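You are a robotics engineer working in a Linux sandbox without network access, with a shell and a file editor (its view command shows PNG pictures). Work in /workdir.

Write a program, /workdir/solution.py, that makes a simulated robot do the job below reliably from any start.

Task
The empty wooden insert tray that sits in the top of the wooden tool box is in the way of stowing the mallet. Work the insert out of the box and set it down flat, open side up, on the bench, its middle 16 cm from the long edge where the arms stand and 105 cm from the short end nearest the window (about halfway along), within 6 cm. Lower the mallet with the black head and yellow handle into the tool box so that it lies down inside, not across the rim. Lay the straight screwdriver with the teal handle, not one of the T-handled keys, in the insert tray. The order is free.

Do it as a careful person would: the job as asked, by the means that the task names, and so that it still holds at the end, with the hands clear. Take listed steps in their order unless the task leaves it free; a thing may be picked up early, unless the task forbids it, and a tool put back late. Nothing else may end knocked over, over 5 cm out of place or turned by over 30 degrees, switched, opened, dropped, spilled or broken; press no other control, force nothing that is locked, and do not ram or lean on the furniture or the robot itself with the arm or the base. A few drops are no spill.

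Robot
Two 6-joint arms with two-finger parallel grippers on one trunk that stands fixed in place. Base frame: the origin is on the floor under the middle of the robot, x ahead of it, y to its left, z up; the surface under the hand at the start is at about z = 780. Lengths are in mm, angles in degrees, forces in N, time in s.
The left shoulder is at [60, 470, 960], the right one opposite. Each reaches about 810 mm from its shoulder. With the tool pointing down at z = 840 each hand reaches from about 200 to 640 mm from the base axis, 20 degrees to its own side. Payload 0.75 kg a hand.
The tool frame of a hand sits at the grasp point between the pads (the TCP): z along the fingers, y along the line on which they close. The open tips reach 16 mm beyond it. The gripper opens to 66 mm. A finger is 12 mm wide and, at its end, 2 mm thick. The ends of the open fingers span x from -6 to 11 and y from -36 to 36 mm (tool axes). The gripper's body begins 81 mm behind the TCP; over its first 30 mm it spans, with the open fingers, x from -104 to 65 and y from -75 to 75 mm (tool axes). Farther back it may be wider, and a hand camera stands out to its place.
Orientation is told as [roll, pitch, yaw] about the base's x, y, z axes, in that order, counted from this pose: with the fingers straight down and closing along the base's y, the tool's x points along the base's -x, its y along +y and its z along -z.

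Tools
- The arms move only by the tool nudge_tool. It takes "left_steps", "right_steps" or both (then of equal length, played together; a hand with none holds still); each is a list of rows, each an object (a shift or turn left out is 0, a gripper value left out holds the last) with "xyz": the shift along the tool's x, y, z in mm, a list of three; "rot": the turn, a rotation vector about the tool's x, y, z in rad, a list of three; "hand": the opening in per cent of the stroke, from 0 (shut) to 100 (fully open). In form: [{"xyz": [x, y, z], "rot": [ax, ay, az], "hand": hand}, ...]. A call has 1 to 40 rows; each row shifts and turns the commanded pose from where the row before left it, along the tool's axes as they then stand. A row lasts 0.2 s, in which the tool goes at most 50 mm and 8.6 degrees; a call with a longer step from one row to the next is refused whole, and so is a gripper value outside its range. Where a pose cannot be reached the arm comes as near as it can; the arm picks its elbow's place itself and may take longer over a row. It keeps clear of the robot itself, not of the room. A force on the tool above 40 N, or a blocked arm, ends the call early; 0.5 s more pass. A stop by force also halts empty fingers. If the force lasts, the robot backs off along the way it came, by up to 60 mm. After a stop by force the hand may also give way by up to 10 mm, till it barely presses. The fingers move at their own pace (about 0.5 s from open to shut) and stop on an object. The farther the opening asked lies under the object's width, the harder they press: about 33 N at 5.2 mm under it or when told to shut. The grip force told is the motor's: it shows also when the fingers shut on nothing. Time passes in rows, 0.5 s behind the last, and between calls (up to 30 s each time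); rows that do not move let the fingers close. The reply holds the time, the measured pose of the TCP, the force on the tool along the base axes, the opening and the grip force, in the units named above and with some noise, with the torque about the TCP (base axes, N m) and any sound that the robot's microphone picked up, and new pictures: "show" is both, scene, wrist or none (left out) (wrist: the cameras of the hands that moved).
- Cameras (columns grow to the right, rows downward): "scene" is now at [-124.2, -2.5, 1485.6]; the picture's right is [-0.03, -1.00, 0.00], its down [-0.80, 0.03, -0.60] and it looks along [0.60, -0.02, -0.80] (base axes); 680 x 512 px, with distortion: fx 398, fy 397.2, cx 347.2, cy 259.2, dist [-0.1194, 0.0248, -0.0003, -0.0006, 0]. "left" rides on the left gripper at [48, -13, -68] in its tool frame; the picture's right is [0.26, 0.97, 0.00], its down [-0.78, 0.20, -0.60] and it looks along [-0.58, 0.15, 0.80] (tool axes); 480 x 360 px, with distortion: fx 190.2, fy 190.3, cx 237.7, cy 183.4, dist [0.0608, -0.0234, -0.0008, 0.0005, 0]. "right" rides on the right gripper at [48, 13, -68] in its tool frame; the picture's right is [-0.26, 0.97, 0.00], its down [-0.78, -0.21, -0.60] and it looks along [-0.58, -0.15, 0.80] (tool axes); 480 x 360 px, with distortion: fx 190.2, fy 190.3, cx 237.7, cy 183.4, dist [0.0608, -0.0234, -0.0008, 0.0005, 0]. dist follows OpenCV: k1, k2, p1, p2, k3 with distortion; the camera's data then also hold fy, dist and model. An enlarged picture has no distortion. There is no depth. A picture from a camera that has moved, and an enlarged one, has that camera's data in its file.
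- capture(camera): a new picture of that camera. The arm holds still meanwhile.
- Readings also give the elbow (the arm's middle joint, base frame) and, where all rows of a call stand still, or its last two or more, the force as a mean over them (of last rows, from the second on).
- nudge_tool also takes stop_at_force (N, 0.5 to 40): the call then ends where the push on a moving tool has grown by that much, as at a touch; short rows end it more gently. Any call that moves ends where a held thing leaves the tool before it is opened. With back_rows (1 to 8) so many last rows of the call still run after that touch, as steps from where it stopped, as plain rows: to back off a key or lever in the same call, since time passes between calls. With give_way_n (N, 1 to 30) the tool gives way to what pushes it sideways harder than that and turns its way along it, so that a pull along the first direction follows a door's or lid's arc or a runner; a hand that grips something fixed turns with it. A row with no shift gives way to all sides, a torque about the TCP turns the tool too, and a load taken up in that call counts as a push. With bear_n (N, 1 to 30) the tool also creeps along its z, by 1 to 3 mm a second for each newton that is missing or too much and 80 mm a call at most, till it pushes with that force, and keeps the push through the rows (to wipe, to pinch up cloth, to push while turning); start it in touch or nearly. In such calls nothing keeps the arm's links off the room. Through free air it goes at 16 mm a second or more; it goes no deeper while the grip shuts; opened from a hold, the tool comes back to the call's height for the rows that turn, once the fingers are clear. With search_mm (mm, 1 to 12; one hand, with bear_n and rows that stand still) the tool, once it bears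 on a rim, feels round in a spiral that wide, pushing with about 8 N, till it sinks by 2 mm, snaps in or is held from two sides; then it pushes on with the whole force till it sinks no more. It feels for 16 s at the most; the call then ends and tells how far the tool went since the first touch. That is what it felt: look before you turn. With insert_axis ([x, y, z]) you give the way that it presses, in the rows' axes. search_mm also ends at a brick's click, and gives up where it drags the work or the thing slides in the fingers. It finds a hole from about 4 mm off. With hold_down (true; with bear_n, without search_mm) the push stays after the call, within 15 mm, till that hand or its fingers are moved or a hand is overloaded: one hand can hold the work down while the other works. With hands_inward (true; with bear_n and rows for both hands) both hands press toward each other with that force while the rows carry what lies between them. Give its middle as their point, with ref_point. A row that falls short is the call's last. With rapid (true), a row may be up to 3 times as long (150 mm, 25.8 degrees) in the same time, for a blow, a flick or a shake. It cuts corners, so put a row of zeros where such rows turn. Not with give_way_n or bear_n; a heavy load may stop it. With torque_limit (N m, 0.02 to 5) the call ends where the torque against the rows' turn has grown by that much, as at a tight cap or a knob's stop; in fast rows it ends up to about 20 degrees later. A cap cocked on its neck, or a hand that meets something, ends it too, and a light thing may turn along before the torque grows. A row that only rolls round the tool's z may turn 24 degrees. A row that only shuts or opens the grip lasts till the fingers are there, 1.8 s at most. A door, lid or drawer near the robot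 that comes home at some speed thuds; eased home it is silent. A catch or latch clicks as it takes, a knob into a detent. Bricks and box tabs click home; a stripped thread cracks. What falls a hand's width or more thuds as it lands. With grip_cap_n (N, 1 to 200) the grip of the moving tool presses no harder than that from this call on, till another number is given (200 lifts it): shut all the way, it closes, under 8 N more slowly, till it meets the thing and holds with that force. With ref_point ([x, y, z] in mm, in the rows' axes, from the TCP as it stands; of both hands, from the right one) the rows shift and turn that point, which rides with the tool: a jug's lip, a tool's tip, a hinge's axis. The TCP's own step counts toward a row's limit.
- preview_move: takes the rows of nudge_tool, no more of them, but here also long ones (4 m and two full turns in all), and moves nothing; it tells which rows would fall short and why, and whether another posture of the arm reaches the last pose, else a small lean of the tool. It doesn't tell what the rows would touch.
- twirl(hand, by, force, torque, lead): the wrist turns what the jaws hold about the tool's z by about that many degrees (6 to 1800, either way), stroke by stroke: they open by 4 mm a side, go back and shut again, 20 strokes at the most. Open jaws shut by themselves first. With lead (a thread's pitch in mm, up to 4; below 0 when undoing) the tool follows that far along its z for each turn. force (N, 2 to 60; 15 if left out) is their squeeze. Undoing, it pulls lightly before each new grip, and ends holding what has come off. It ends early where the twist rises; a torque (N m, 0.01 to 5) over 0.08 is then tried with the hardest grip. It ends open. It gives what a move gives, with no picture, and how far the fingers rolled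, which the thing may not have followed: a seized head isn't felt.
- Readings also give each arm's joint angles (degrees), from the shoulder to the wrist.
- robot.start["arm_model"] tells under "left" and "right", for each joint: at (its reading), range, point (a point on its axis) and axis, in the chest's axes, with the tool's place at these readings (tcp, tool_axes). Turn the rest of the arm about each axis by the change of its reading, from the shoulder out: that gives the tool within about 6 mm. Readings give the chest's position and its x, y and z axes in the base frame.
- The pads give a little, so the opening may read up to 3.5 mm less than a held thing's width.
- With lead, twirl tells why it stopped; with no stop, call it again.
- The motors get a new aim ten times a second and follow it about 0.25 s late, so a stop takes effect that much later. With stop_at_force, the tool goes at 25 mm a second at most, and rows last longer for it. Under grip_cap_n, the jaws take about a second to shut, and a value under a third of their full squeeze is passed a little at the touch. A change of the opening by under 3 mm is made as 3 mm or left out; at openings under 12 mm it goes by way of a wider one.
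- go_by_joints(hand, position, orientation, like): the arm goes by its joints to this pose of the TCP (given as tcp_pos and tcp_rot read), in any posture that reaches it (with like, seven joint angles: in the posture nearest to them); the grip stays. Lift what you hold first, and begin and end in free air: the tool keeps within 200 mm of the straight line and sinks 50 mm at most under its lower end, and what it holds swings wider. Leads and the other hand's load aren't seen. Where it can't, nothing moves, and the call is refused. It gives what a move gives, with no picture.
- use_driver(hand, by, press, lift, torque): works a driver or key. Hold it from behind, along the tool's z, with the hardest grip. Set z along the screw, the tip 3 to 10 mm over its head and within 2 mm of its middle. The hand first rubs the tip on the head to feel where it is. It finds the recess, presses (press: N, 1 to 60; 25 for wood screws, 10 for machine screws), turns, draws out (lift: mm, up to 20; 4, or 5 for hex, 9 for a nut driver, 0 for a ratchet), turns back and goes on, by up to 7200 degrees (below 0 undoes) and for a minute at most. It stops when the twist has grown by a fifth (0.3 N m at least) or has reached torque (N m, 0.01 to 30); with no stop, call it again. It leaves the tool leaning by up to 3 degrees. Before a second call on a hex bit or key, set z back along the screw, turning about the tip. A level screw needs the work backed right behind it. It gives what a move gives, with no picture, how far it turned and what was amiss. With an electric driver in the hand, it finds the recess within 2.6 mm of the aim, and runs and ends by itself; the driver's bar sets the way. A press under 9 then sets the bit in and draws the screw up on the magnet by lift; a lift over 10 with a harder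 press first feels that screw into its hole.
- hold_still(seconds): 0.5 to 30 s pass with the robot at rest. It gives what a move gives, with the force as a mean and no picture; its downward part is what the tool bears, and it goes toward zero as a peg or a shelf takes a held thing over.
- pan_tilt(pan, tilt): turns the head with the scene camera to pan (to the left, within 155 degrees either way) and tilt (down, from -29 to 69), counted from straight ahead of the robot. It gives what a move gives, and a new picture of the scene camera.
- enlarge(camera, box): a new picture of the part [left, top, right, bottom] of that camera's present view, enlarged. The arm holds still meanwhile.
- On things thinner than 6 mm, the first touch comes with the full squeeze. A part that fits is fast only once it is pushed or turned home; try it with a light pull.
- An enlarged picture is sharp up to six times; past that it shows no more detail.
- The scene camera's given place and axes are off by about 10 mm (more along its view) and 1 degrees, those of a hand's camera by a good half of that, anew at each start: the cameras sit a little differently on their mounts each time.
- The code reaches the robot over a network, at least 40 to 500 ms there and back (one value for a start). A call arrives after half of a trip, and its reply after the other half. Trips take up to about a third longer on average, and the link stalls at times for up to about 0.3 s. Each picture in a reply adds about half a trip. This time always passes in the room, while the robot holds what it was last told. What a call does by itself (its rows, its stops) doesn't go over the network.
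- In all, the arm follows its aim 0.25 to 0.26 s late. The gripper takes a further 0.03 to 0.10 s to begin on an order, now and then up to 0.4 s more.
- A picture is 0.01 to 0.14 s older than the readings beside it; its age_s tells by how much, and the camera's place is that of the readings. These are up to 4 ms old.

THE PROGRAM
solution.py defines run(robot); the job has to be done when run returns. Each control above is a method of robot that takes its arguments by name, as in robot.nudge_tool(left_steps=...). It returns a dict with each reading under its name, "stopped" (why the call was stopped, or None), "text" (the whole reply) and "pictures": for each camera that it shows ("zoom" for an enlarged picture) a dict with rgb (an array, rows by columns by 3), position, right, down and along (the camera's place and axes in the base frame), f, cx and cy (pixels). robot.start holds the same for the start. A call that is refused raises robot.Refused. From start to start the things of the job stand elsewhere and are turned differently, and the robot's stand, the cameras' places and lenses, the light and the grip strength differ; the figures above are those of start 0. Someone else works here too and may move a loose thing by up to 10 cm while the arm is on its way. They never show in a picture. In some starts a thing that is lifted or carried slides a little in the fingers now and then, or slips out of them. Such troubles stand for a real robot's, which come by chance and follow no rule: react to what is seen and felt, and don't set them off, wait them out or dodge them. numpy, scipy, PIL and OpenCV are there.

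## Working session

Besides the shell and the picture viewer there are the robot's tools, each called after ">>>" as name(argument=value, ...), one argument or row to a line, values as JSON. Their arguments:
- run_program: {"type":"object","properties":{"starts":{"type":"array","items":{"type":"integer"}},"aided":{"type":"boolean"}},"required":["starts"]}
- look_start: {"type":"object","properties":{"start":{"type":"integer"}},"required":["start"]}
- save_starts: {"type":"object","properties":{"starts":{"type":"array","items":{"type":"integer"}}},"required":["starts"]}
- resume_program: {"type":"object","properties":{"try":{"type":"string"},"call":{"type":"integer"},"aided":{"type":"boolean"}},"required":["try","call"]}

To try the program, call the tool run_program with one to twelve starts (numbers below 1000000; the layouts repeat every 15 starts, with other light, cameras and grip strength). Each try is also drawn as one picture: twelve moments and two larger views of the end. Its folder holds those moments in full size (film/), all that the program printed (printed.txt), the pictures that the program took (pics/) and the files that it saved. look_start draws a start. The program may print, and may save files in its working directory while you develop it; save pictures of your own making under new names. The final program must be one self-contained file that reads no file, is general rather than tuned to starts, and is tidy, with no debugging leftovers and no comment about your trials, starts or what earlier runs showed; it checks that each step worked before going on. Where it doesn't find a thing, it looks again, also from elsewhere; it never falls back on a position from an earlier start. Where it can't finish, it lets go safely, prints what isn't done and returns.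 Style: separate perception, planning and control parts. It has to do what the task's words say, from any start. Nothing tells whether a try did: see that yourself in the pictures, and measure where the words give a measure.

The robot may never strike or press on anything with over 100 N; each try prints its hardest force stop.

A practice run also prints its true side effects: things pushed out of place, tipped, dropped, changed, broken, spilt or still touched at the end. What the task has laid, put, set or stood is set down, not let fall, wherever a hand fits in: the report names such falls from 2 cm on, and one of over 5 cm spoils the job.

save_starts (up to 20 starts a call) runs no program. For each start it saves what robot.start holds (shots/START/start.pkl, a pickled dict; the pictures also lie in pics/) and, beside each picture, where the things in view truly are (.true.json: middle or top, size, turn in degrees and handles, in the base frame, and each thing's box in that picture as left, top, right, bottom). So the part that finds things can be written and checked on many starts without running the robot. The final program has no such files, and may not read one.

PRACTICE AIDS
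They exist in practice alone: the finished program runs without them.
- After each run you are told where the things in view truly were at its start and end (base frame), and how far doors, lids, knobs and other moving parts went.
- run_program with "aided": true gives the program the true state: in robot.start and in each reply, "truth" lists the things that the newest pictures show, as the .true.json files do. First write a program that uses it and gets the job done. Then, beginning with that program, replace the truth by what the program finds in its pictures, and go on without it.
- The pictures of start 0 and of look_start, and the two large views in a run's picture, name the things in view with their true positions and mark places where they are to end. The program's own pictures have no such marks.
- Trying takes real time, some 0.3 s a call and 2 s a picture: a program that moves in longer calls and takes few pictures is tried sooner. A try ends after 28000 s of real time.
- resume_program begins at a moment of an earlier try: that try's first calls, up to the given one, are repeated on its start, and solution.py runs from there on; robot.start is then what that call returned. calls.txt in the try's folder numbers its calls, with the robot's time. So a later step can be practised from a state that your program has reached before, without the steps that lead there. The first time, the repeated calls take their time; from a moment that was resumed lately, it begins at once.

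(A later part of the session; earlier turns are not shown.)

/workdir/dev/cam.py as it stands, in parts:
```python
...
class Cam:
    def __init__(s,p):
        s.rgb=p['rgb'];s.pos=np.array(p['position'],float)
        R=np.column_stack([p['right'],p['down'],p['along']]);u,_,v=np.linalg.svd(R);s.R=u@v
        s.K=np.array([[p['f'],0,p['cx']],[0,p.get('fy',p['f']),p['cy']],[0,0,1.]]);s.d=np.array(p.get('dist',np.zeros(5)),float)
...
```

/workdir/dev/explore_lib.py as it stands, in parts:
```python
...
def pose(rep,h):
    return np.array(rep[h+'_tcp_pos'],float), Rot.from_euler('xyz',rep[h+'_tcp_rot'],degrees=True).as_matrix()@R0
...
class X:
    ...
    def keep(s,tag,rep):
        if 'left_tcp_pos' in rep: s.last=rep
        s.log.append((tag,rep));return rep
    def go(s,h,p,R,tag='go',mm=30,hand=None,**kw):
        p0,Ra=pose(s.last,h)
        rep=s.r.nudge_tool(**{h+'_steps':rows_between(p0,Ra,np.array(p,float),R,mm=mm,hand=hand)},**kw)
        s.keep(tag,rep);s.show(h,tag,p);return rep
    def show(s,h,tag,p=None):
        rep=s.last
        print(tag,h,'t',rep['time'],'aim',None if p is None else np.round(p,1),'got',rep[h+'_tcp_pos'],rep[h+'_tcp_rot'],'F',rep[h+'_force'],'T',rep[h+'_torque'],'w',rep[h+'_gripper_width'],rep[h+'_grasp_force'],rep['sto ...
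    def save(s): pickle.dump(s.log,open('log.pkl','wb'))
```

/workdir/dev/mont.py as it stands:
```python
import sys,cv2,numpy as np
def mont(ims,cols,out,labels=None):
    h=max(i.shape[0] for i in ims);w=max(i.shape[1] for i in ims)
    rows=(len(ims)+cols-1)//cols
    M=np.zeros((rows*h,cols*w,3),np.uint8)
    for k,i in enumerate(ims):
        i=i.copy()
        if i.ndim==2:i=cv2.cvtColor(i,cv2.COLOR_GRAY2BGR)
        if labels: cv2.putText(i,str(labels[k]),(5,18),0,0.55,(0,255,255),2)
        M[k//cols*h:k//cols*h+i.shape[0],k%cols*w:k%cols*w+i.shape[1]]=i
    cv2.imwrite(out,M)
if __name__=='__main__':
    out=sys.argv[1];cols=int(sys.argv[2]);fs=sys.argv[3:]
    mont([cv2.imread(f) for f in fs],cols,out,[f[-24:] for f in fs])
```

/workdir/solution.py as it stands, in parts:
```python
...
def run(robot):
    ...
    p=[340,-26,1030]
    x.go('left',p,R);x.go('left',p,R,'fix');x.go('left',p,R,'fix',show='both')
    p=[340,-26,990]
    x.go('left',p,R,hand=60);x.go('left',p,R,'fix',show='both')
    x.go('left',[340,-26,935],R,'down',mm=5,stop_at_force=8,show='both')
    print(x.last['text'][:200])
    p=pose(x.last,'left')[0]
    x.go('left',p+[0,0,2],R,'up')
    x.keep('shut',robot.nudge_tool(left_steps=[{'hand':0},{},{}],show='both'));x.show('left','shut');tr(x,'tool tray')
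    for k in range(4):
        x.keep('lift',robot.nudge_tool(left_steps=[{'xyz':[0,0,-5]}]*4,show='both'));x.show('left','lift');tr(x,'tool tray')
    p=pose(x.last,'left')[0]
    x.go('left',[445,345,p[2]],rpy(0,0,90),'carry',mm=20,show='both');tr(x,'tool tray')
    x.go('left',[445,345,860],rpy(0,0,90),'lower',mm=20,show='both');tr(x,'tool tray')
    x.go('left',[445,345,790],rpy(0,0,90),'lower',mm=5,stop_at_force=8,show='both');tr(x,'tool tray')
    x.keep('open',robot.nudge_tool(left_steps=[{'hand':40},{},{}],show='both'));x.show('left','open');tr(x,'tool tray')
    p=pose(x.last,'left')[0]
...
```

View /workdir/runs/003_start0/film.png

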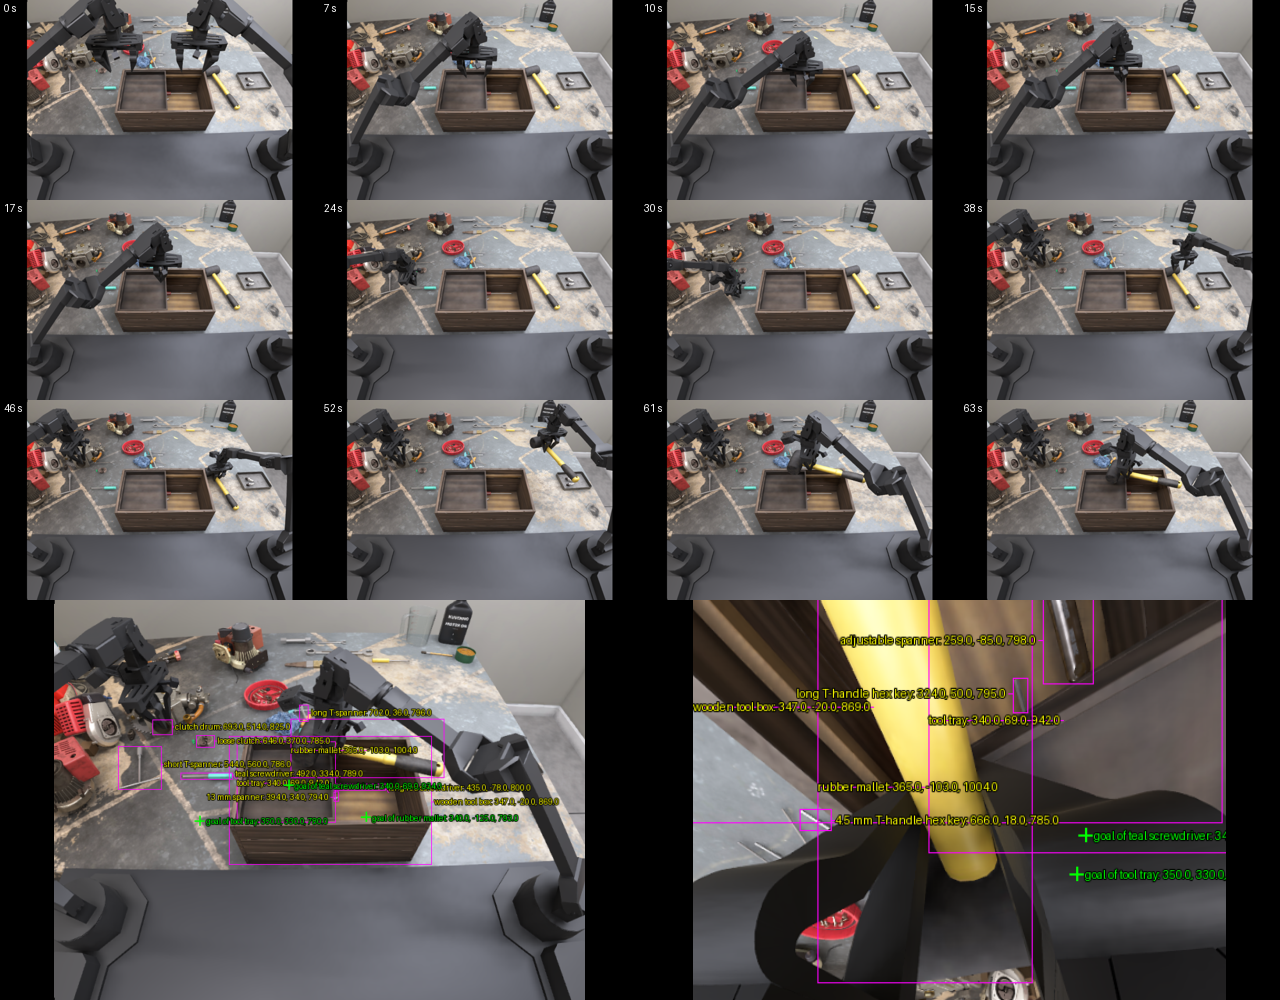

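```bash
cd /workdir; mkdir -p src; cat > src/10_geometry.py <<'E'
# ----------------------------------------------------------------------------
# Geometry
# ----------------------------------------------------------------------------

UP = np.array([0.0, 0.0, 1.0])
TOOL_DOWN = np.diag([-1.0, 1.0, -1.0])


def unit(v):
    v = np.asarray(v, float)
    return v / np.linalg.norm(v, axis=-1, keepdims=True)


def turn(axis, degrees):
    """Rotation matrix about an axis."""
    return Rotation.from_rotvec(unit(axis) * np.radians(degrees)).as_matrix()


def heading(v):
    """Direction of a vector seen from above, in degrees."""
    return float(np.degrees(np.arctan2(v[1], v[0])))


def direction(degrees):
    return np.array([np.cos(np.radians(degrees)), np.sin(np.radians(degrees)), 0.0])


def wrap(degrees, period=360.0):
    return (degrees + period / 2) % period - period / 2


class Pose:
    """A rigid placement: position p and rotation matrix R."""

    def __init__(self, p=(0, 0, 0), R=None):
        self.p = np.array(p, float)
        self.R = np.eye(3) if R is None else np.array(R, float)

    @staticmethod
    def flat(x, y, z, yaw):
        return Pose((x, y, z), turn(UP, yaw))

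    @staticmethod
    def small(six):
        """From a shift in mm and a rotation vector in degrees."""
        return Pose(six[:3], Rotation.from_rotvec(np.radians(six[3:6])).as_matrix())

    def __matmul__(self, other):
        return Pose(self.R @ other.p + self.p, self.R @ other.R)

    def __repr__(self):
        rpy = Rotation.from_matrix(self.R).as_euler("xyz", degrees=True)
        return f"{np.round(self.p, 1).tolist()} {np.round(rpy, 1).tolist()}"

    def six(self):
        return np.r_[self.p, Rotation.from_matrix(self.R).as_rotvec(degrees=True)]

    def inverse(self):
        return Pose(-self.R.T @ self.p, self.R.T)

    def apply(self, points):
        return np.asarray(points, float) @ self.R.T + self.p

    def local(self, points):
        return (np.asarray(points, float) - self.p) @ self.R

    def shifted(self, shift):
        return Pose(self.p + shift, self.R)

    def nudged(self, six):
        """Shifted and turned about its own origin, along the outer axes."""
        step = Pose.small(six)
        return Pose(self.p + step.p, step.R @ self.R)

    def toward(self, other, share):
        spin = Rotation.from_matrix(self.R.T @ other.R).as_rotvec()
        return Pose(self.p + share * (other.p - self.p), self.R @ Rotation.from_rotvec(share * spin).as_matrix())

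    def gap(self, other):
        """Distance in mm and angle in degrees to another pose."""
        cosine = np.clip((np.trace(self.R.T @ other.R) - 1) / 2, -1, 1)
        return float(np.linalg.norm(other.p - self.p)), float(np.degrees(np.arccos(cosine)))

    @property
    def yaw(self):
        return heading(self.R[:, 0])

    @property
    def tilt(self):
        return float(np.degrees(np.arccos(np.clip(self.R[2, 2], -1, 1))))


class Block:
    """A cuboid between two corners given in a frame."""

    def __init__(self, low, high, frame=None):
        self.low, self.high = np.minimum(low, high).astype(float), np.maximum(low, high).astype(float)
        self.frame = frame or Pose()

    def placed(self, pose):
        return Block(self.low, self.high, pose @ self.frame)

    def grown(self, margin):
        return Block(self.low - margin, self.high + margin, self.frame)

    def distance(self, points):
        """Signed distance of points from the surface."""
        q = self.frame.local(points)
        d = np.maximum(self.low - q, q - self.high)
        return np.linalg.norm(np.maximum(d, 0), axis=-1) + np.minimum(d.max(axis=-1), 0)

    def hides(self, eye, points):
        """Whether the block lies between the eye and each point."""
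        origin = self.frame.local(eye)
        ray = self.frame.local(points) - origin
        ray = np.where(np.abs(ray) < 1e-9, 1e-9, ray)
        a, b = (self.low - origin) / ray, (self.high - origin) / ray
        enter, leave = np.minimum(a, b).max(axis=-1), np.maximum(a, b).min(axis=-1)
        return (enter < leave) & (enter < 1) & (leave > 0)

    def skin(self, step):
        """Points spread over the surface."""
        axes = [np.linspace(a, b, int(np.ceil((b - a) / step)) + 1) for a, b in zip(self.low, self.high)]
        grid = np.stack(np.meshgrid(*axes, indexing="ij"), -1).reshape(-1, 3)
        outer = (np.isclose(grid, self.low) | np.isclose(grid, self.high)).any(axis=1)
        return self.frame.apply(grid[outer])


def bar(a, b, radius):
    """A block of square section from point a to point b."""
    along = unit(b - a)
    side = unit(np.cross(UP if abs(along[2]) < 0.99 else [1.0, 0, 0], along))
    frame = Pose(a, np.column_stack([along, side, np.cross(along, side)]))
    return Block((0, -radius, -radius), (np.linalg.norm(b - a), radius, radius), frame)


def placed(blocks, pose):
    return [block.placed(pose) for block in blocks]


def hidden(blocks, eye, points):
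    out = np.zeros(np.shape(points)[:-1], bool)
    for block in blocks:
        out |= block.hides(eye, points)
    return out


def outline(half_x, half_y, z):
    """The four sides of a level rectangle, as pairs of points."""
    c = [(half_x, half_y, z), (-half_x, half_y, z), (-half_x, -half_y, z), (half_x, -half_y, z)]
    return [(c[i], c[(i + 1) % 4]) for i in range(4)]


def uprights(half_x, half_y, low, high):
    return [((sx * half_x, sy * half_y, low), (sx * half_x, sy * half_y, high)) for sx in (-1, 1) for sy in (-1, 1)]


def open_case(half_x, half_y, height, wall, floor):
    """Floor and four walls of an open case that stands on its frame's origin."""
    blocks = [Block((-half_x, -half_y, 0), (half_x, half_y, floor))]
    for s in (-1, 1):
        blocks.append(Block((s * half_x, -half_y, 0), (s * (half_x - wall), half_y, height)))
        blocks.append(Block((-half_x, s * half_y, 0), (half_x, s * (half_y - wall), height)))
    return blocks


E
cat > src/00_head.py <<'E'
import itertools

import cv2
import numpy as np
from scipy import ndimage
from scipy.optimize import least_squares
from scipy.spatial.transform import Rotation


E
cat > src/20_things.py <<'E'
# ----------------------------------------------------------------------------
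# What the things look like (mm, each in its own frame)
# ----------------------------------------------------------------------------

BENCH_Z = 780.0
BENCH_HALF = (610.0, 1060.0)

BOX_HALF, BOX_HEIGHT, BOX_WALL, BOX_FLOOR = (125.0, 200.0), 178.0, 11.0, 10.0
BOX_INNER = (BOX_HALF[0] - BOX_WALL, BOX_HALF[1] - BOX_WALL)
LEDGE_TOP, LEDGE_SIZE = 148.0, 10.0
BOX_BLOCKS = open_case(*BOX_HALF, BOX_HEIGHT, BOX_WALL, BOX_FLOOR) + [
    Block((s * BOX_INNER[0], -BOX_INNER[1], LEDGE_TOP - LEDGE_SIZE), (s * (BOX_INNER[0] - LEDGE_SIZE), BOX_INNER[1], LEDGE_TOP))
    for s in (-1, 1)]
BOX_EDGES = (outline(*BOX_HALF, BOX_HEIGHT) + outline(*BOX_INNER, BOX_HEIGHT) + outline(*BOX_HALF, 0.0)
             + uprights(*BOX_HALF, 0.0, BOX_HEIGHT) + outline(*BOX_INNER, BOX_FLOOR)
             + [((s * x, -BOX_INNER[1], z), (s * x, BOX_INNER[1], z)) for s in (-1, 1)
                for x, z in ((BOX_INNER[0], LEDGE_TOP), (BOX_INNER[0] - LEDGE_SIZE, LEDGE_TOP - LEDGE_SIZE))])

TRAY_HALF, TRAY_HEIGHT, TRAY_WALL = (112.0, 98.0), 28.0, 6.0
TRAY_INNER = (TRAY_HALF[0] - TRAY_WALL, TRAY_HALF[1] - TRAY_WALL)
TRAY_BLOCKS = open_case(*TRAY_HALF, TRAY_HEIGHT, TRAY_WALL, TRAY_WALL)
TRAY_EDGES = (outline(*TRAY_HALF, TRAY_HEIGHT) + outline(*TRAY_INNER, TRAY_HEIGHT)
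              + outline(*TRAY_INNER, TRAY_WALL) + outline(*TRAY_HALF, 0.0))


E
cat > src/30_camera.py <<'E'
# ----------------------------------------------------------------------------
# Perception: pictures and edge fitting
# ----------------------------------------------------------------------------

class View:
    """A picture with its lens, the pose of its camera and the robot's parts that hide things in it."""

    def __init__(self, picture, screens=()):
        self.rgb = np.ascontiguousarray(picture["rgb"])
        axes = np.column_stack([picture["right"], picture["down"], picture["along"]])
        self.told = Pose(picture["position"], Rotation.from_matrix(axes).as_matrix())
        self.pose = self.told
        self.focal = np.array([picture["f"], picture.get("fy", picture["f"])], float)
        self.centre = np.array([picture["cx"], picture["cy"]], float)
        self.dist = np.array(picture.get("dist", np.zeros(5)), float)
        self.size = np.array(self.rgb.shape[1::-1])
        self.screens = placed(screens, self.told.inverse())
        self.shade = np.log(cv2.GaussianBlur(self.rgb.astype(np.float32), (0, 0), 0.7) + 12.0)

    def pixels(self, q):
        """Pixels of points given in the camera's frame."""
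        n = q[..., :2] / np.maximum(q[..., 2:], 1e-3)
        r2 = np.minimum((n ** 2).sum(-1, keepdims=True), 2.8)
        k1, k2, p1, p2, _ = self.dist
        x, y = np.clip(n[..., :1], -2, 2), np.clip(n[..., 1:], -2, 2)
        skew = np.concatenate([2 * p1 * x * y + p2 * (r2 + 2 * x * x), p1 * (r2 + 2 * y * y) + 2 * p2 * x * y], -1)
        return (n * (1 + k1 * r2 + k2 * r2 ** 2) + skew) * self.focal + self.centre

    def project(self, points):
        return self.pixels(self.pose.local(points))

    def rays(self, pixels):
        pixels = np.asarray(pixels, float)
        n = (pixels - self.centre) / self.focal
        ones = np.ones(n.shape[:-1] + (1,))
        for _ in range(12):
            n = n + (pixels - self.pixels(np.concatenate([n, ones], -1))) / self.focal
        return np.concatenate([n, ones], -1) @ self.pose.R.T

    def on_level(self, pixels, z):
        """Where the rays through the pixels meet a level plane."""
        rays = self.rays(pixels)
        return self.pose.p + rays * (z - self.pose.p[2]) / np.minimum(rays[..., 2:], -1e-3)

    def shows(self, points, blocks=(), border=3):
        """Whether points lie in the picture with neither the robot nor the blocks before them."""
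        q = self.pose.local(points)
        uv = self.pixels(q)
        inside = (q[..., 2] > 10) & (uv >= border).all(-1) & (uv <= self.size - 1 - border).all(-1)
        return inside & ~hidden(self.screens, np.zeros(3), q) & ~hidden(blocks, self.pose.p, points)

    def sample(self, image, uv):
        flat = np.clip(uv, -1e4, 1e4).reshape(-1, uv.shape[-2], 2).astype(np.float32)
        out = cv2.remap(image, flat[..., 0], flat[..., 1], cv2.INTER_LINEAR, borderMode=cv2.BORDER_REPLICATE)
        return out.reshape(uv.shape[:-1] + image.shape[2:])


def edge_pieces(edges, length):
    """Cuts edges into pieces, each given by seven points along it."""
    pieces = []
    for a, b in np.array(edges, float):
        count = max(1, round(np.linalg.norm(b - a) / length))
        shares = (np.arange(count)[:, None] + np.linspace(0.08, 0.92, 7)) / count
        pieces.append(a + shares[..., None] * (b - a))
    return np.concatenate(pieces)


def edge_candidates(view, uv, normals, reach, keep=7):
    """Offsets and strengths of the colour steps that run parallel to each projected piece."""
    offsets = np.arange(-reach, reach + 0.25, 0.5)
    strips = view.sample(view.shade, uv[:, :, None] + offsets[:, None] * normals[:, None, None])
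    slopes = np.gradient(strips, 0.5, axis=2)
    profile = np.linalg.norm(np.median(slopes, axis=1), axis=-1) / np.sqrt(3)
    inner = profile[:, 1:-1]
    peaks = np.where((inner >= profile[:, :-2]) & (inner > profile[:, 2:]), inner, 0.0)
    best = np.argsort(-peaks, axis=1)[:, :keep]
    left, top, right = (np.take_along_axis(profile, best + i, 1) for i in range(3))
    place = offsets[best + 1] + 0.25 * (left - right) / np.minimum(left - 2 * top + right, -1e-9)
    height = np.take_along_axis(peaks, best, 1)
    return np.where(height > 0, place, 1e3), height ** 2 / (height ** 2 + 0.035 ** 2)


def fit_edges(measures, sigma, starts=150):
    """Finds the parameters, zero beforehand give or take sigma, that lay model edges onto picture edges.

    measures holds (view, locate) pairs; locate(parameters) gives the visible pieces in the camera's frame.
    Returns the parameters, the share of the pieces that found an edge, and the parameters' covariance.
    """
    sigma = np.asarray(sigma, float)
    size = len(sigma)
    rng = np.random.default_rng(0)
    best = np.zeros(size)
    for widths, count in (((8, 6, 4, 3, 2.5, 2, 1.5, 1.5), starts), ((3, 2.5, 2, 1.5, 1.2, 1.2), starts // 4), ((1.2, 1.0, 1.0, 1.0), 1)):
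        parts = []
        for view, locate in measures:
            uv = view.pixels(locate(best * sigma))
            normals = unit(uv[:, -1] - uv[:, 0]) @ np.array([[0, 1.0], [-1, 0]])
            moved = [view.pixels(locate((best + 0.02 * e) * sigma)[:, 3]) - uv[:, 3] for e in np.eye(size)]
            slope = np.einsum("kmi,mi->mk", np.array(moved), normals) / 0.02
            spread = np.median(np.linalg.norm(slope, axis=1))
            reach = int(np.clip(3 * spread + 5, 8, 70)) if count == starts else 10
            parts.append((slope, *edge_candidates(view, uv, normals, reach, 12)))
        slope, place, strength = (np.concatenate(part) for part in zip(*parts))
        scatter = 1.0 if count == starts else min(1.0, 3.0 / np.median(np.linalg.norm(slope, axis=1)))
        steps = rng.normal(size=(count, size)) * scatter
        steps[0] = 0
        for width in widths:
            miss = place - (steps @ slope.T)[..., None]
            pull = strength * np.exp(-0.5 * (miss / width) ** 2)
            pick = pull.argmax(axis=2)[..., None]
            support = np.take_along_axis(pull, pick, 2)[..., 0]
            weight = support / max(width, 1.0) ** 2
            normal = np.einsum("nm,mi,mj->nij", weight, slope, slope, optimize=True) + np.eye(size)
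            right = (weight * np.take_along_axis(miss, pick, 2)[..., 0]) @ slope - (best + steps)
            steps = steps + np.linalg.solve(normal, right[..., None])[..., 0]
        winner = np.argmax(support.sum(axis=1) - 0.25 * ((best + steps) ** 2).sum(axis=1))
        best = best + steps[winner]
    return best * sigma, float(support[winner].mean()), np.linalg.inv(normal[winner]) * np.outer(sigma, sigma)


def visible_pieces(view, pieces, pose, blocks):
    """The pieces of a thing's edges that show in a view; blocks are what may hide them."""
    points = pose.apply(pieces)
    uv = view.project(points)
    seen = view.shows(points, [block.grown(-0.4) for block in blocks]).all(axis=1)
    return pieces[seen & (np.linalg.norm(uv[:, -1] - uv[:, 0], axis=1) > 4)]


E
cat > dev/lib.py <<'E'
import glob,pickle,sys,json
sys.path.insert(0,'/workdir/dev')
from mont import mont
_src=''.join(open(f).read() for f in sorted(glob.glob('/workdir/src/*.py')))
open('/tmp/all_src.py','w').write(_src)
exec(compile(_src,'/tmp/all_src.py','exec'))
np.set_printoptions(precision=1,suppress=True,linewidth=200)
def bgr(a): return np.ascontiguousarray(a[...,::-1])
def draw(view,sets,scale=1,gain=1.0):
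    im=cv2.resize(bgr(np.clip(view.rgb*gain,0,255).astype(np.uint8)),None,fx=scale,fy=scale,interpolation=cv2.INTER_CUBIC)
    for pts,col in sets:
        for u,v in (view.project(np.reshape(pts,(-1,3)))+0.5)*scale-0.5:
            if abs(u)<5000 and abs(v)<5000: cv2.circle(im,(int(round(u)),int(round(v))),0 if scale<2 else 1,col,-1)
    return im
def read_pose(rep,h): return Pose(rep[h+'_tcp_pos'],Rotation.from_euler('xyz',rep[h+'_tcp_rot'],degrees=True).as_matrix()@TOOL_DOWN)
E
cat > dev/t1.py <<'E'
from lib import *
import time
L=pickle.load(open('runs/002_start0/log.pkl','rb'))
box=Pose.flat(340,-20,780,0);tray=Pose.flat(340,69,928,0)
blocks=placed(BOX_BLOCKS,box)+placed(TRAY_BLOCKS,tray)
pieces=np.concatenate([box.apply(edge_pieces(BOX_EDGES,40)),tray.apply(edge_pieces(TRAY_EDGES,40))])
ims=[]
for tag,rep in L:
    for c,p in rep.get('pictures',{}).items():
        h=c if c in('left','right') else None
        if c=='zoom' and p['rgb'].shape[1]==480: h='left'
        scr=[]
        if h:
            T=read_pose(rep,h);w=rep.get(h+'_gripper_width',66)/2 if c!='zoom' else 33
        if c=='zoom' and h: continue
        if h: scr=placed([Block((-8-k*3.5,s*(w-2),18-k*20),(12+k*3.5,s*(w+5+k*5),-2-k*20)) for s in(-1,1) for k in range(5)],T)
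        v=View(p,scr)
        t0=time.time()
        org=T if h else v.told
        rel=org.inverse()@v.told
        vis=visible_pieces(v,pieces,Pose(),blocks)
        if len(vis)<10: continue
        x,sc,cov=fit_edges([(v,lambda x:(org@Pose.small(x)@rel).local(vis))],[8,8,8,3,3,3] if h else [10,10,20,1,1,1])
        v.pose=org@Pose.small(x)@rel
        print(tag,c,len(vis),x,round(sc,2),np.sqrt(np.diag(cov)),round(time.time()-t0,2))
        if h or c=='zoom': ims.append(draw(v,[(vis,(0,255,0))],1,1.3))
mont(ims,3,'view/a.png')
E
python3 dev/t1.py
```

```text
start scene 150 [ -6.5 -14.4  23.1  -1.3   0.2  -0.7] 0.86 [2.9 1.7 0.8 0.1 0.2 0.1] 0.06
start right 64 [ 3.4  5.5 -1.6 -1.7  1.4 -0.1] 0.81 [1.  1.  0.9 0.2 0.3 0.2] 0.02
start left 85 [-2.4 -2.7 -8.1 -0.2  1.8  2.5] 0.84 [1.2 0.8 0.9 0.2 0.3 0.2] 0.03
pt scene 150 [ -5.6 -14.5  23.3  -1.3   0.1  -0.7] 0.86 [2.9 1.7 0.8 0.1 0.2 0.1] 0.04
z zoom 150 [ -4.2 -12.9  23.6  -1.1  -0.   -0.7] 0.84 [1.5 0.9 0.4 0.1 0.1 0.1] 0.05
pt scene 151 [ -7.1 -13.7  22.4  -1.2   0.2  -0.9] 0.86 [2.3 1.9 1.5 0.1 0.2 0.1] 0.04
pt scene 144 [ -2.  -14.5  24.4  -1.2  -0.2  -0.5] 0.84 [2.2 1.8 1.7 0.1 0.2 0.1] 0.04
pt scene 150 [ -6.6 -14.7  23.4  -1.3   0.2  -0.7] 0.87 [2.9 1.7 0.8 0.1 0.2 0.1] 0.04
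go scene 150 [ -6.5 -14.3  23.5  -1.3   0.2  -0.7] 0.88 [2.9 1.7 0.8 0.1 0.2 0.1] 0.04
go left 47 [-4.6 -2.4 -8.1 -0.1  2.1  2.5] 0.83 [2.6 0.9 0.7 0.2 0.6 0.2] 0.02Traceback (most recent call last):
  File "/workdir/dev/t1.py", line 14, in <module>
    T=read_pose(rep,h);w=rep.get(h+'_gripper_width',66)/2 if c!='zoom' else 33
  File "/workdir/dev/lib.py", line 15, in read_pose
    def read_pose(rep,h): return Pose(rep[h+'_tcp_pos'],Rotation.from_euler('xyz',rep[h+'_tcp_rot'],degrees=True).as_matrix()@TOOL_DOWN)
                                      ~~~^^^^^^^^^^^^^^
KeyError: 'left_tcp_pos'
```

```bash
cd /workdir; cat > dev/t2.py <<'E'
from lib import *
def truth(i):
    T={}
    for c in ['scene','left','right']:
        for t in json.load(open(f'shots/{i}/pics/000_{c}.true.json'))['things']:
            if 'centre' in t:T[t['name']]=t
    return T
ims=[]
for i in range(20):
    rep=pickle.load(open(f'shots/{i}/start.pkl','rb'));T=truth(i)
    b=T['wooden tool box'];t=T['tool tray']
    box=Pose.flat(*b['centre'][:2],780,b['yaw']+90)@Pose((-7,0,0));tray=Pose.flat(*t['centre'][:2],928,t['yaw']+90)
    blocks=placed(BOX_BLOCKS,box)+placed(TRAY_BLOCKS,tray)
    pieces=np.concatenate([box.apply(edge_pieces(BOX_EDGES,40)),tray.apply(edge_pieces(TRAY_EDGES,40))])
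    out=[]
    for c in ['scene','left','right']:
        p=rep['pictures'][c];h=c if c!='scene' else None;scr=[]
        if h:
            Tp=read_pose(rep,h);w=33
            scr=placed([Block((-8-k*3.5,s*(w-2),18-k*20),(12+k*3.5,s*(w+5+k*5),-2-k*20)) for s in(-1,1) for k in range(5)],Tp)
        v=View(p,scr);org=Tp if h else v.told;rel=org.inverse()@v.told
        vis=visible_pieces(v,pieces,Pose(),blocks)
        if len(vis)<10: continue
        x,sc,cov=fit_edges([(v,lambda x:(org@Pose.small(x)@rel).local(vis))],[8,8,8,3,3,3] if h else [10,10,20,1,1,1],400)
        v.pose=org@Pose.small(x)@rel
        out.append(f'{c} {x} {sc:.2f}')
        if h and i<6: ims.append(draw(v,[(vis,(0,255,0))],1,1.3))
    print(i,*out)
mont(ims,4,'view/a.png')
E
python3 dev/t2.py
```

```text
0 scene [ -6.5 -14.4  23.1  -1.3   0.2  -0.7] 0.86 left [-2.4 -2.7 -8.1 -0.2  1.8  2.5] 0.83 right [ 3.4  5.5 -1.6 -1.7  1.4 -0.1] 0.81
1 scene [ 0.8 -6.6 -7.5  0.2  1.4 -0.2] 0.82 left [ 1.8 -2.9 -8.1 -3.6 -1.4 -0.2] 0.82 right [-1.7 -9.9 -6.5  0.8  0.   0.6] 0.84
2 scene [-13.5  -5.  -18.   -1.3  -0.1  -1.3] 0.82 left [-0.   4.4  3.5  1.6  2.2  4.1] 0.80 right [ 0.7 -2.9  2.4  2.  -1.8  1.9] 0.80
3 scene [ -4.6  -8.4 -17.   -0.7   0.5  -0.6] 0.86 left [-1.2  0.   0.4 -0.1 -1.   1.5] 0.83 right [ 3.8 -1.9 -9.2 -4.3  3.9 -0. ] 0.72
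4 scene [-8.5  2.3 -8.  -0.6 -0.3  0.8] 0.76 left [ 1.4 -3.   1.4 -1.1 -1.9  1.5] 0.78 right [ -7.7 -10.2  -1.6   1.5   1.   -2.8] 0.76
5 scene [ 5.4 -1.2  7.2  0.1 -0.4  0.2] 0.84 left [-5.8  2.3  6.3 -0.7 -0.5 -1.8] 0.79 right [-2.5  3.   8.8  1.5 -1.9 -1. ] 0.78
6 scene [-5.5 -2.6 -2.6 -0.1 -0.1 -0.9] 0.82 left [ 1.5  5.9 -6.  -0.1  2.2 -3.4] 0.84 right [-4.5  5.1  6.3 -0.1 -0.6 -2.5] 0.83
7 scene [ 1.1 -9.8 -9.7 -0.4  1.   0.3] 0.80 left [-8.   6.1  6.2 -4.2 -0.3  0.7] 0.85 right [-2.6  1.4 -5.6  1.7 -0.5 -3.7] 0.82
8 scene [  3.  -15.7  -0.6  -1.    0.5   0.1] 0.84 left [-5.8 -0.8  3.7 -0.7 -1.1 -3.4] 0.81
9 scene [-4.6  3.1  4.  -1.   0.6 -0.2] 0.81 left [ 7.6  5.6 -3.9  2.1  3.6 -1.9] 0.79 right [ 1.6  7.8 -1.7 -1.9  0.9 -1.6] 0.84
10 scene [ 2.1 -1.8 -1.8 -0.   0.4  0. ] 0.83 left [-7.5 -2.4 -7.6  1.1  0.3 -0.6] 0.82 right [-2.1  2.2  0.3  1.8 -2.3  0.4] 0.83
11 scene [  2.5  -2.8 -12.   -0.8   1.1   0.9] 0.84 left [ 8.2 -0.9  4.2  1.5  1.6 -0.7] 0.88 right [ 1.4  2.4 -1.2 -3.4  1.4  1.2] 0.86
12 scene [-2.5 -5.2  3.7 -0.4  0.4  0.9] 0.80 left [ -1.4  -2.9 -12.1   0.4   0.1   0.9] 0.76 right [-7.7 -3.2 -1.5  0.8 -2.3 -0.1] 0.64
13 scene [-3.7 -7.1 -7.3 -1.2 -0.  -0.9] 0.85 left [10.   1.5 -7.5  2.1  0.4  2.3] 0.85 right [ 7.6  3.8 -6.9 -2.2  2.1 -1.4] 0.80
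14 scene [  1.6  -4.5 -16.9  -0.3   0.6  -0. ] 0.82 left [ 8.9 -8.4 -6.6  1.1  1.  -0.8] 0.76 right [ 0.2 -2.6 -7.5  0.5  0.3  2. ] 0.76
15 scene [ -8.    2.3 -20.8  -0.4   1.2   0.4] 0.78 left [ 8.9  2.6 -5.   0.1  1.2  2.7] 0.84 right [ 8.1  2.2 -5.  -2.2  2.2  0.1] 0.81
16 scene [-3.6 -3.4 -8.8 -0.5  0.3 -0.1] 0.81 left [-4.9 10.6  3.5 -4.  -0.9 -1.1] 0.70 right [-9.3 -7.   6.9  1.7  0.3  0.6] 0.78
17 scene [ 0.7  0.8 17.  -0.7  0.9  0.7] 0.80 left [ 2.5  1.8 -4.5  1.4  1.4  3.8] 0.75 right [11.8  3.  -8.7  1.6 -2.3  1.5] 0.82
18 scene [  6.7  -5.3 -17.5  -1.2   1.    0. ] 0.79 left [-8.2  5.5  4.  -0.2 -1.6  1.6] 0.72 right [ 10.2   0.9 -14.9  -4.2   3.1   0.1] 0.81
19 scene [ -4.3 -11.6  -6.9   0.   -0.3   0.6] 0.79 left [-6.8  2.5 11.2 -1.1 -2.   1.8] 0.86 right [ 2.2  0.8 -1.8 -0.7  1.1 -3.1] 0.80
```

View /workdir/view/a.png

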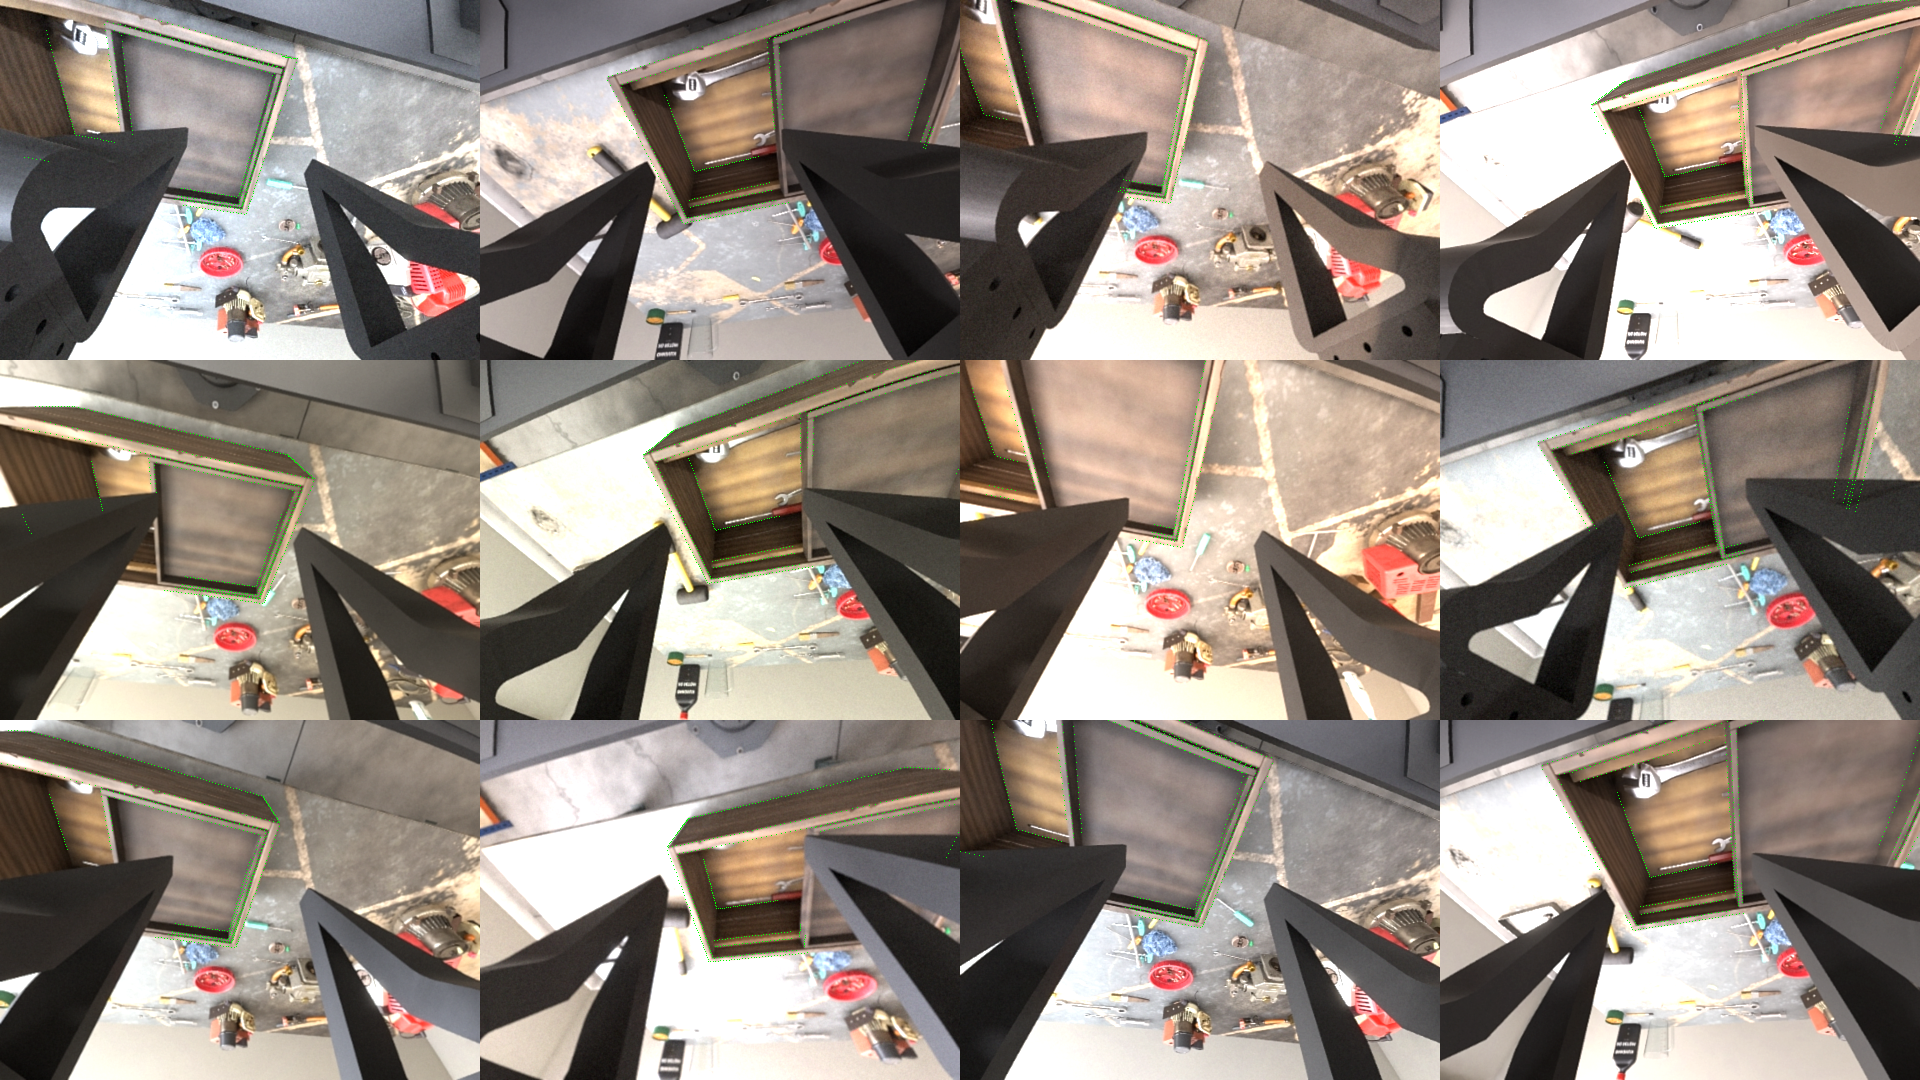

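```bash
cd /workdir; cat dev/explore_lib.py - > solution.py <<'E'
def run(robot):
    x=X(robot)
    x.go('left',[330,470,1100],rpy(0,0,0))
    x.go('right',[330,-470,1100],rpy(0,0,0))
    for w in (100,65,35,0):
        x.keep('w%d'%w,robot.nudge_tool(left_steps=[{'hand':w},{},{}],right_steps=[{'hand':w},{},{}],show='wrist'))
        if w in (100,0):
          for h in ('left','right'):
            x.keep('z'+h,robot.enlarge(camera=h,box=[140,60,340,210]))
    x.keep('pt',robot.pan_tilt(pan=0,tilt=50))
    x.keep('pt',robot.pan_tilt(pan=-35,tilt=45))
    x.keep('pt',robot.pan_tilt(pan=35,tilt=45))
    x.save()
E
```

```text
(no output)
```

>>> run_program(
  starts=[0,4],
  aided=true,
)

```text
start 0: the program ran to its end; ended at 18 s after 13 calls; force stops 0; side effects: none; picture: runs/004_start0/film.png
truly, at the start (base frame, mm): tool tray middle [340.0, 69.0, 942.0], turned -90.0 degrees; stone workbench top [800.0, 340.0, 780.0], turned -90.0 degrees; rubber mallet middle [480.0, -365.0, 809.0], turned 20.0 degrees; wooden tool box middle [347.0, -20.0, 869.0], turned -90.0 degrees; teal screwdriver middle [492.0, 334.0, 789.0], turned 89.0 degrees; tool tray top [340.0, 69.0, 934.0], turned -90.0 degrees; adjustable spanner middle [259.0, -85.0, 798.0], turned -89.0 degrees; long T-handle hex key middle [324.0, 50.0, 795.0], turned -96.0 degrees; 13 mm spanner middle [394.0, 34.0, 794.0], turned -78.0 degrees; long red screwdriver middle [435.0, -78.0, 800.0], turned -91.0 degrees
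truly, at the end (base frame, mm): tool tray middle [340.0, 69.0, 942.0], turned -90.0 degrees; stone workbench top [800.0, 340.0, 780.0], turned -90.0 degrees; rubber mallet middle [480.0, -365.0, 809.0], turned 20.0 degrees; wooden tool box middle [347.0, -20.0, 869.0], turned -90.0 degrees; teal screwdriver middle [492.0, 334.0, 789.0], turned 89.0 degrees; tool tray top [340.0, 69.0, 934.0], turned -90.0 degrees; clutch rotor middle [425.0, 725.0, 840.0], turned to -0.0 degrees (shut 0.0, open 360.0); short T-spanner middle [544.0, 560.0, 786.0], turned 18.0 degrees; stripped engine middle [451.0, 747.0, 844.0], turned -90.0 degrees; primer bulb middle [395.0, 787.0, 873.0], slid to -0.0 (shut 0.0, open 6.0); steel parts tray middle [540.0, -590.0, 791.0], turned -86.0 degrees; choke lever middle [437.0, 821.0, 893.0], turned to 0.0 degrees (shut 0.0, open 60.0)
truly, parts that move: clutch rotor turns from 0 (shut) to 360 (open) degrees: -0 at the start, -0 to -0 on the way, -0 at the end; primer bulb slides from 0 (shut) to 6 (open) mm: -0 at the start, -0 to -0 on the way, -0 at the end; choke lever turns from 0 (shut) to 60 (open) degrees: 0 at the start, 0 to 0 on the way, 0 at the end
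go left t 3.0 aim [ 330  470 1100] got [330.4, 469.8, 1096.9] [-0.6, 0.6, -0.1] F [10.8, -0.5, 7.7] T [0.04, 0.36, 0.03] w 65.9 0.1 
go right t 6.2 aim [ 330 -470 1100] got [330.2, -470.2, 1099.1] [0.7, 0.4, 0.0] F [6.3, 0.7, 6.4] T [-0.11, 0.31, -0.03] w 65.9 0.1

start 4: the program ran to its end; ended at 21 s after 13 calls; force stops 0; side effects: none; picture: runs/004_start4/film.png
truly, at the start (base frame, mm): tool tray middle [440.0, 119.0, 942.0], turned -90.0 degrees; stone workbench top [900.0, 390.0, 780.0], turned -90.0 degrees; rubber mallet middle [675.0, -311.0, 809.0], turned 168.0 degrees; wooden tool box middle [447.0, 30.0, 869.0], turned -90.0 degrees; teal screwdriver middle [652.0, 361.0, 789.0], turned 90.0 degrees; tool tray top [440.0, 119.0, 934.0], turned -90.0 degrees; adjustable spanner middle [359.0, -35.0, 798.0], turned -89.0 degrees; long T-handle hex key middle [424.0, 100.0, 795.0], turned -96.0 degrees; 13 mm spanner middle [494.0, 84.0, 794.0], turned -78.0 degrees; long red screwdriver middle [535.0, -28.0, 800.0], turned -91.0 degrees
truly, at the end (base frame, mm): tool tray middle [440.0, 119.0, 942.0], turned -90.0 degrees; stone workbench top [900.0, 390.0, 780.0], turned -90.0 degrees; rubber mallet middle [675.0, -311.0, 809.0], turned 168.0 degrees; wooden tool box middle [447.0, 30.0, 869.0], turned -90.0 degrees; teal screwdriver middle [652.0, 361.0, 789.0], turned 90.0 degrees; tool tray top [440.0, 119.0, 934.0], turned -90.0 degrees; clutch rotor middle [525.0, 775.0, 840.0], turned to -0.0 degrees (shut 0.0, open 360.0); steel parts tray middle [640.0, -540.0, 791.0], turned -86.0 degrees
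truly, parts that move: clutch rotor turns from 0 (shut) to 360 (open) degrees: -0 at the start, -0 to -0 on the way, -0 at the end
go left t 2.9 aim [ 330  470 1100] got [331.3, 468.2, 1096.6] [-0.5, 1.0, 0.0] F [13.2, -0.3, 8.5] T [0.07, 0.38, 0.03] w 66.0 0.1 
go right t 6.4 aim [ 330 -470 1100] got [331.2, -470.1, 1097.0] [0.8, 0.7, 0.1] F [12.2, 0.4, 8.2] T [-0.1, 0.32, -0.03] w 66.0 0.0
```

```bash
cd /workdir; python3 - <<'E'
import sys;sys.path.insert(0,'dev')
from lib import *
L=pickle.load(open('runs/004_start0/log.pkl','rb'))
ims=[]
for tag,rep in L[3:]:
    for c,p in rep.get('pictures',{}).items():
        if c=='scene':continue
        ims.append(bgr((255*(p['rgb']/255.)**0.6).astype(np.uint8)))
mont(ims,4,'view/a.png')
E
```

```text
(no output)
```

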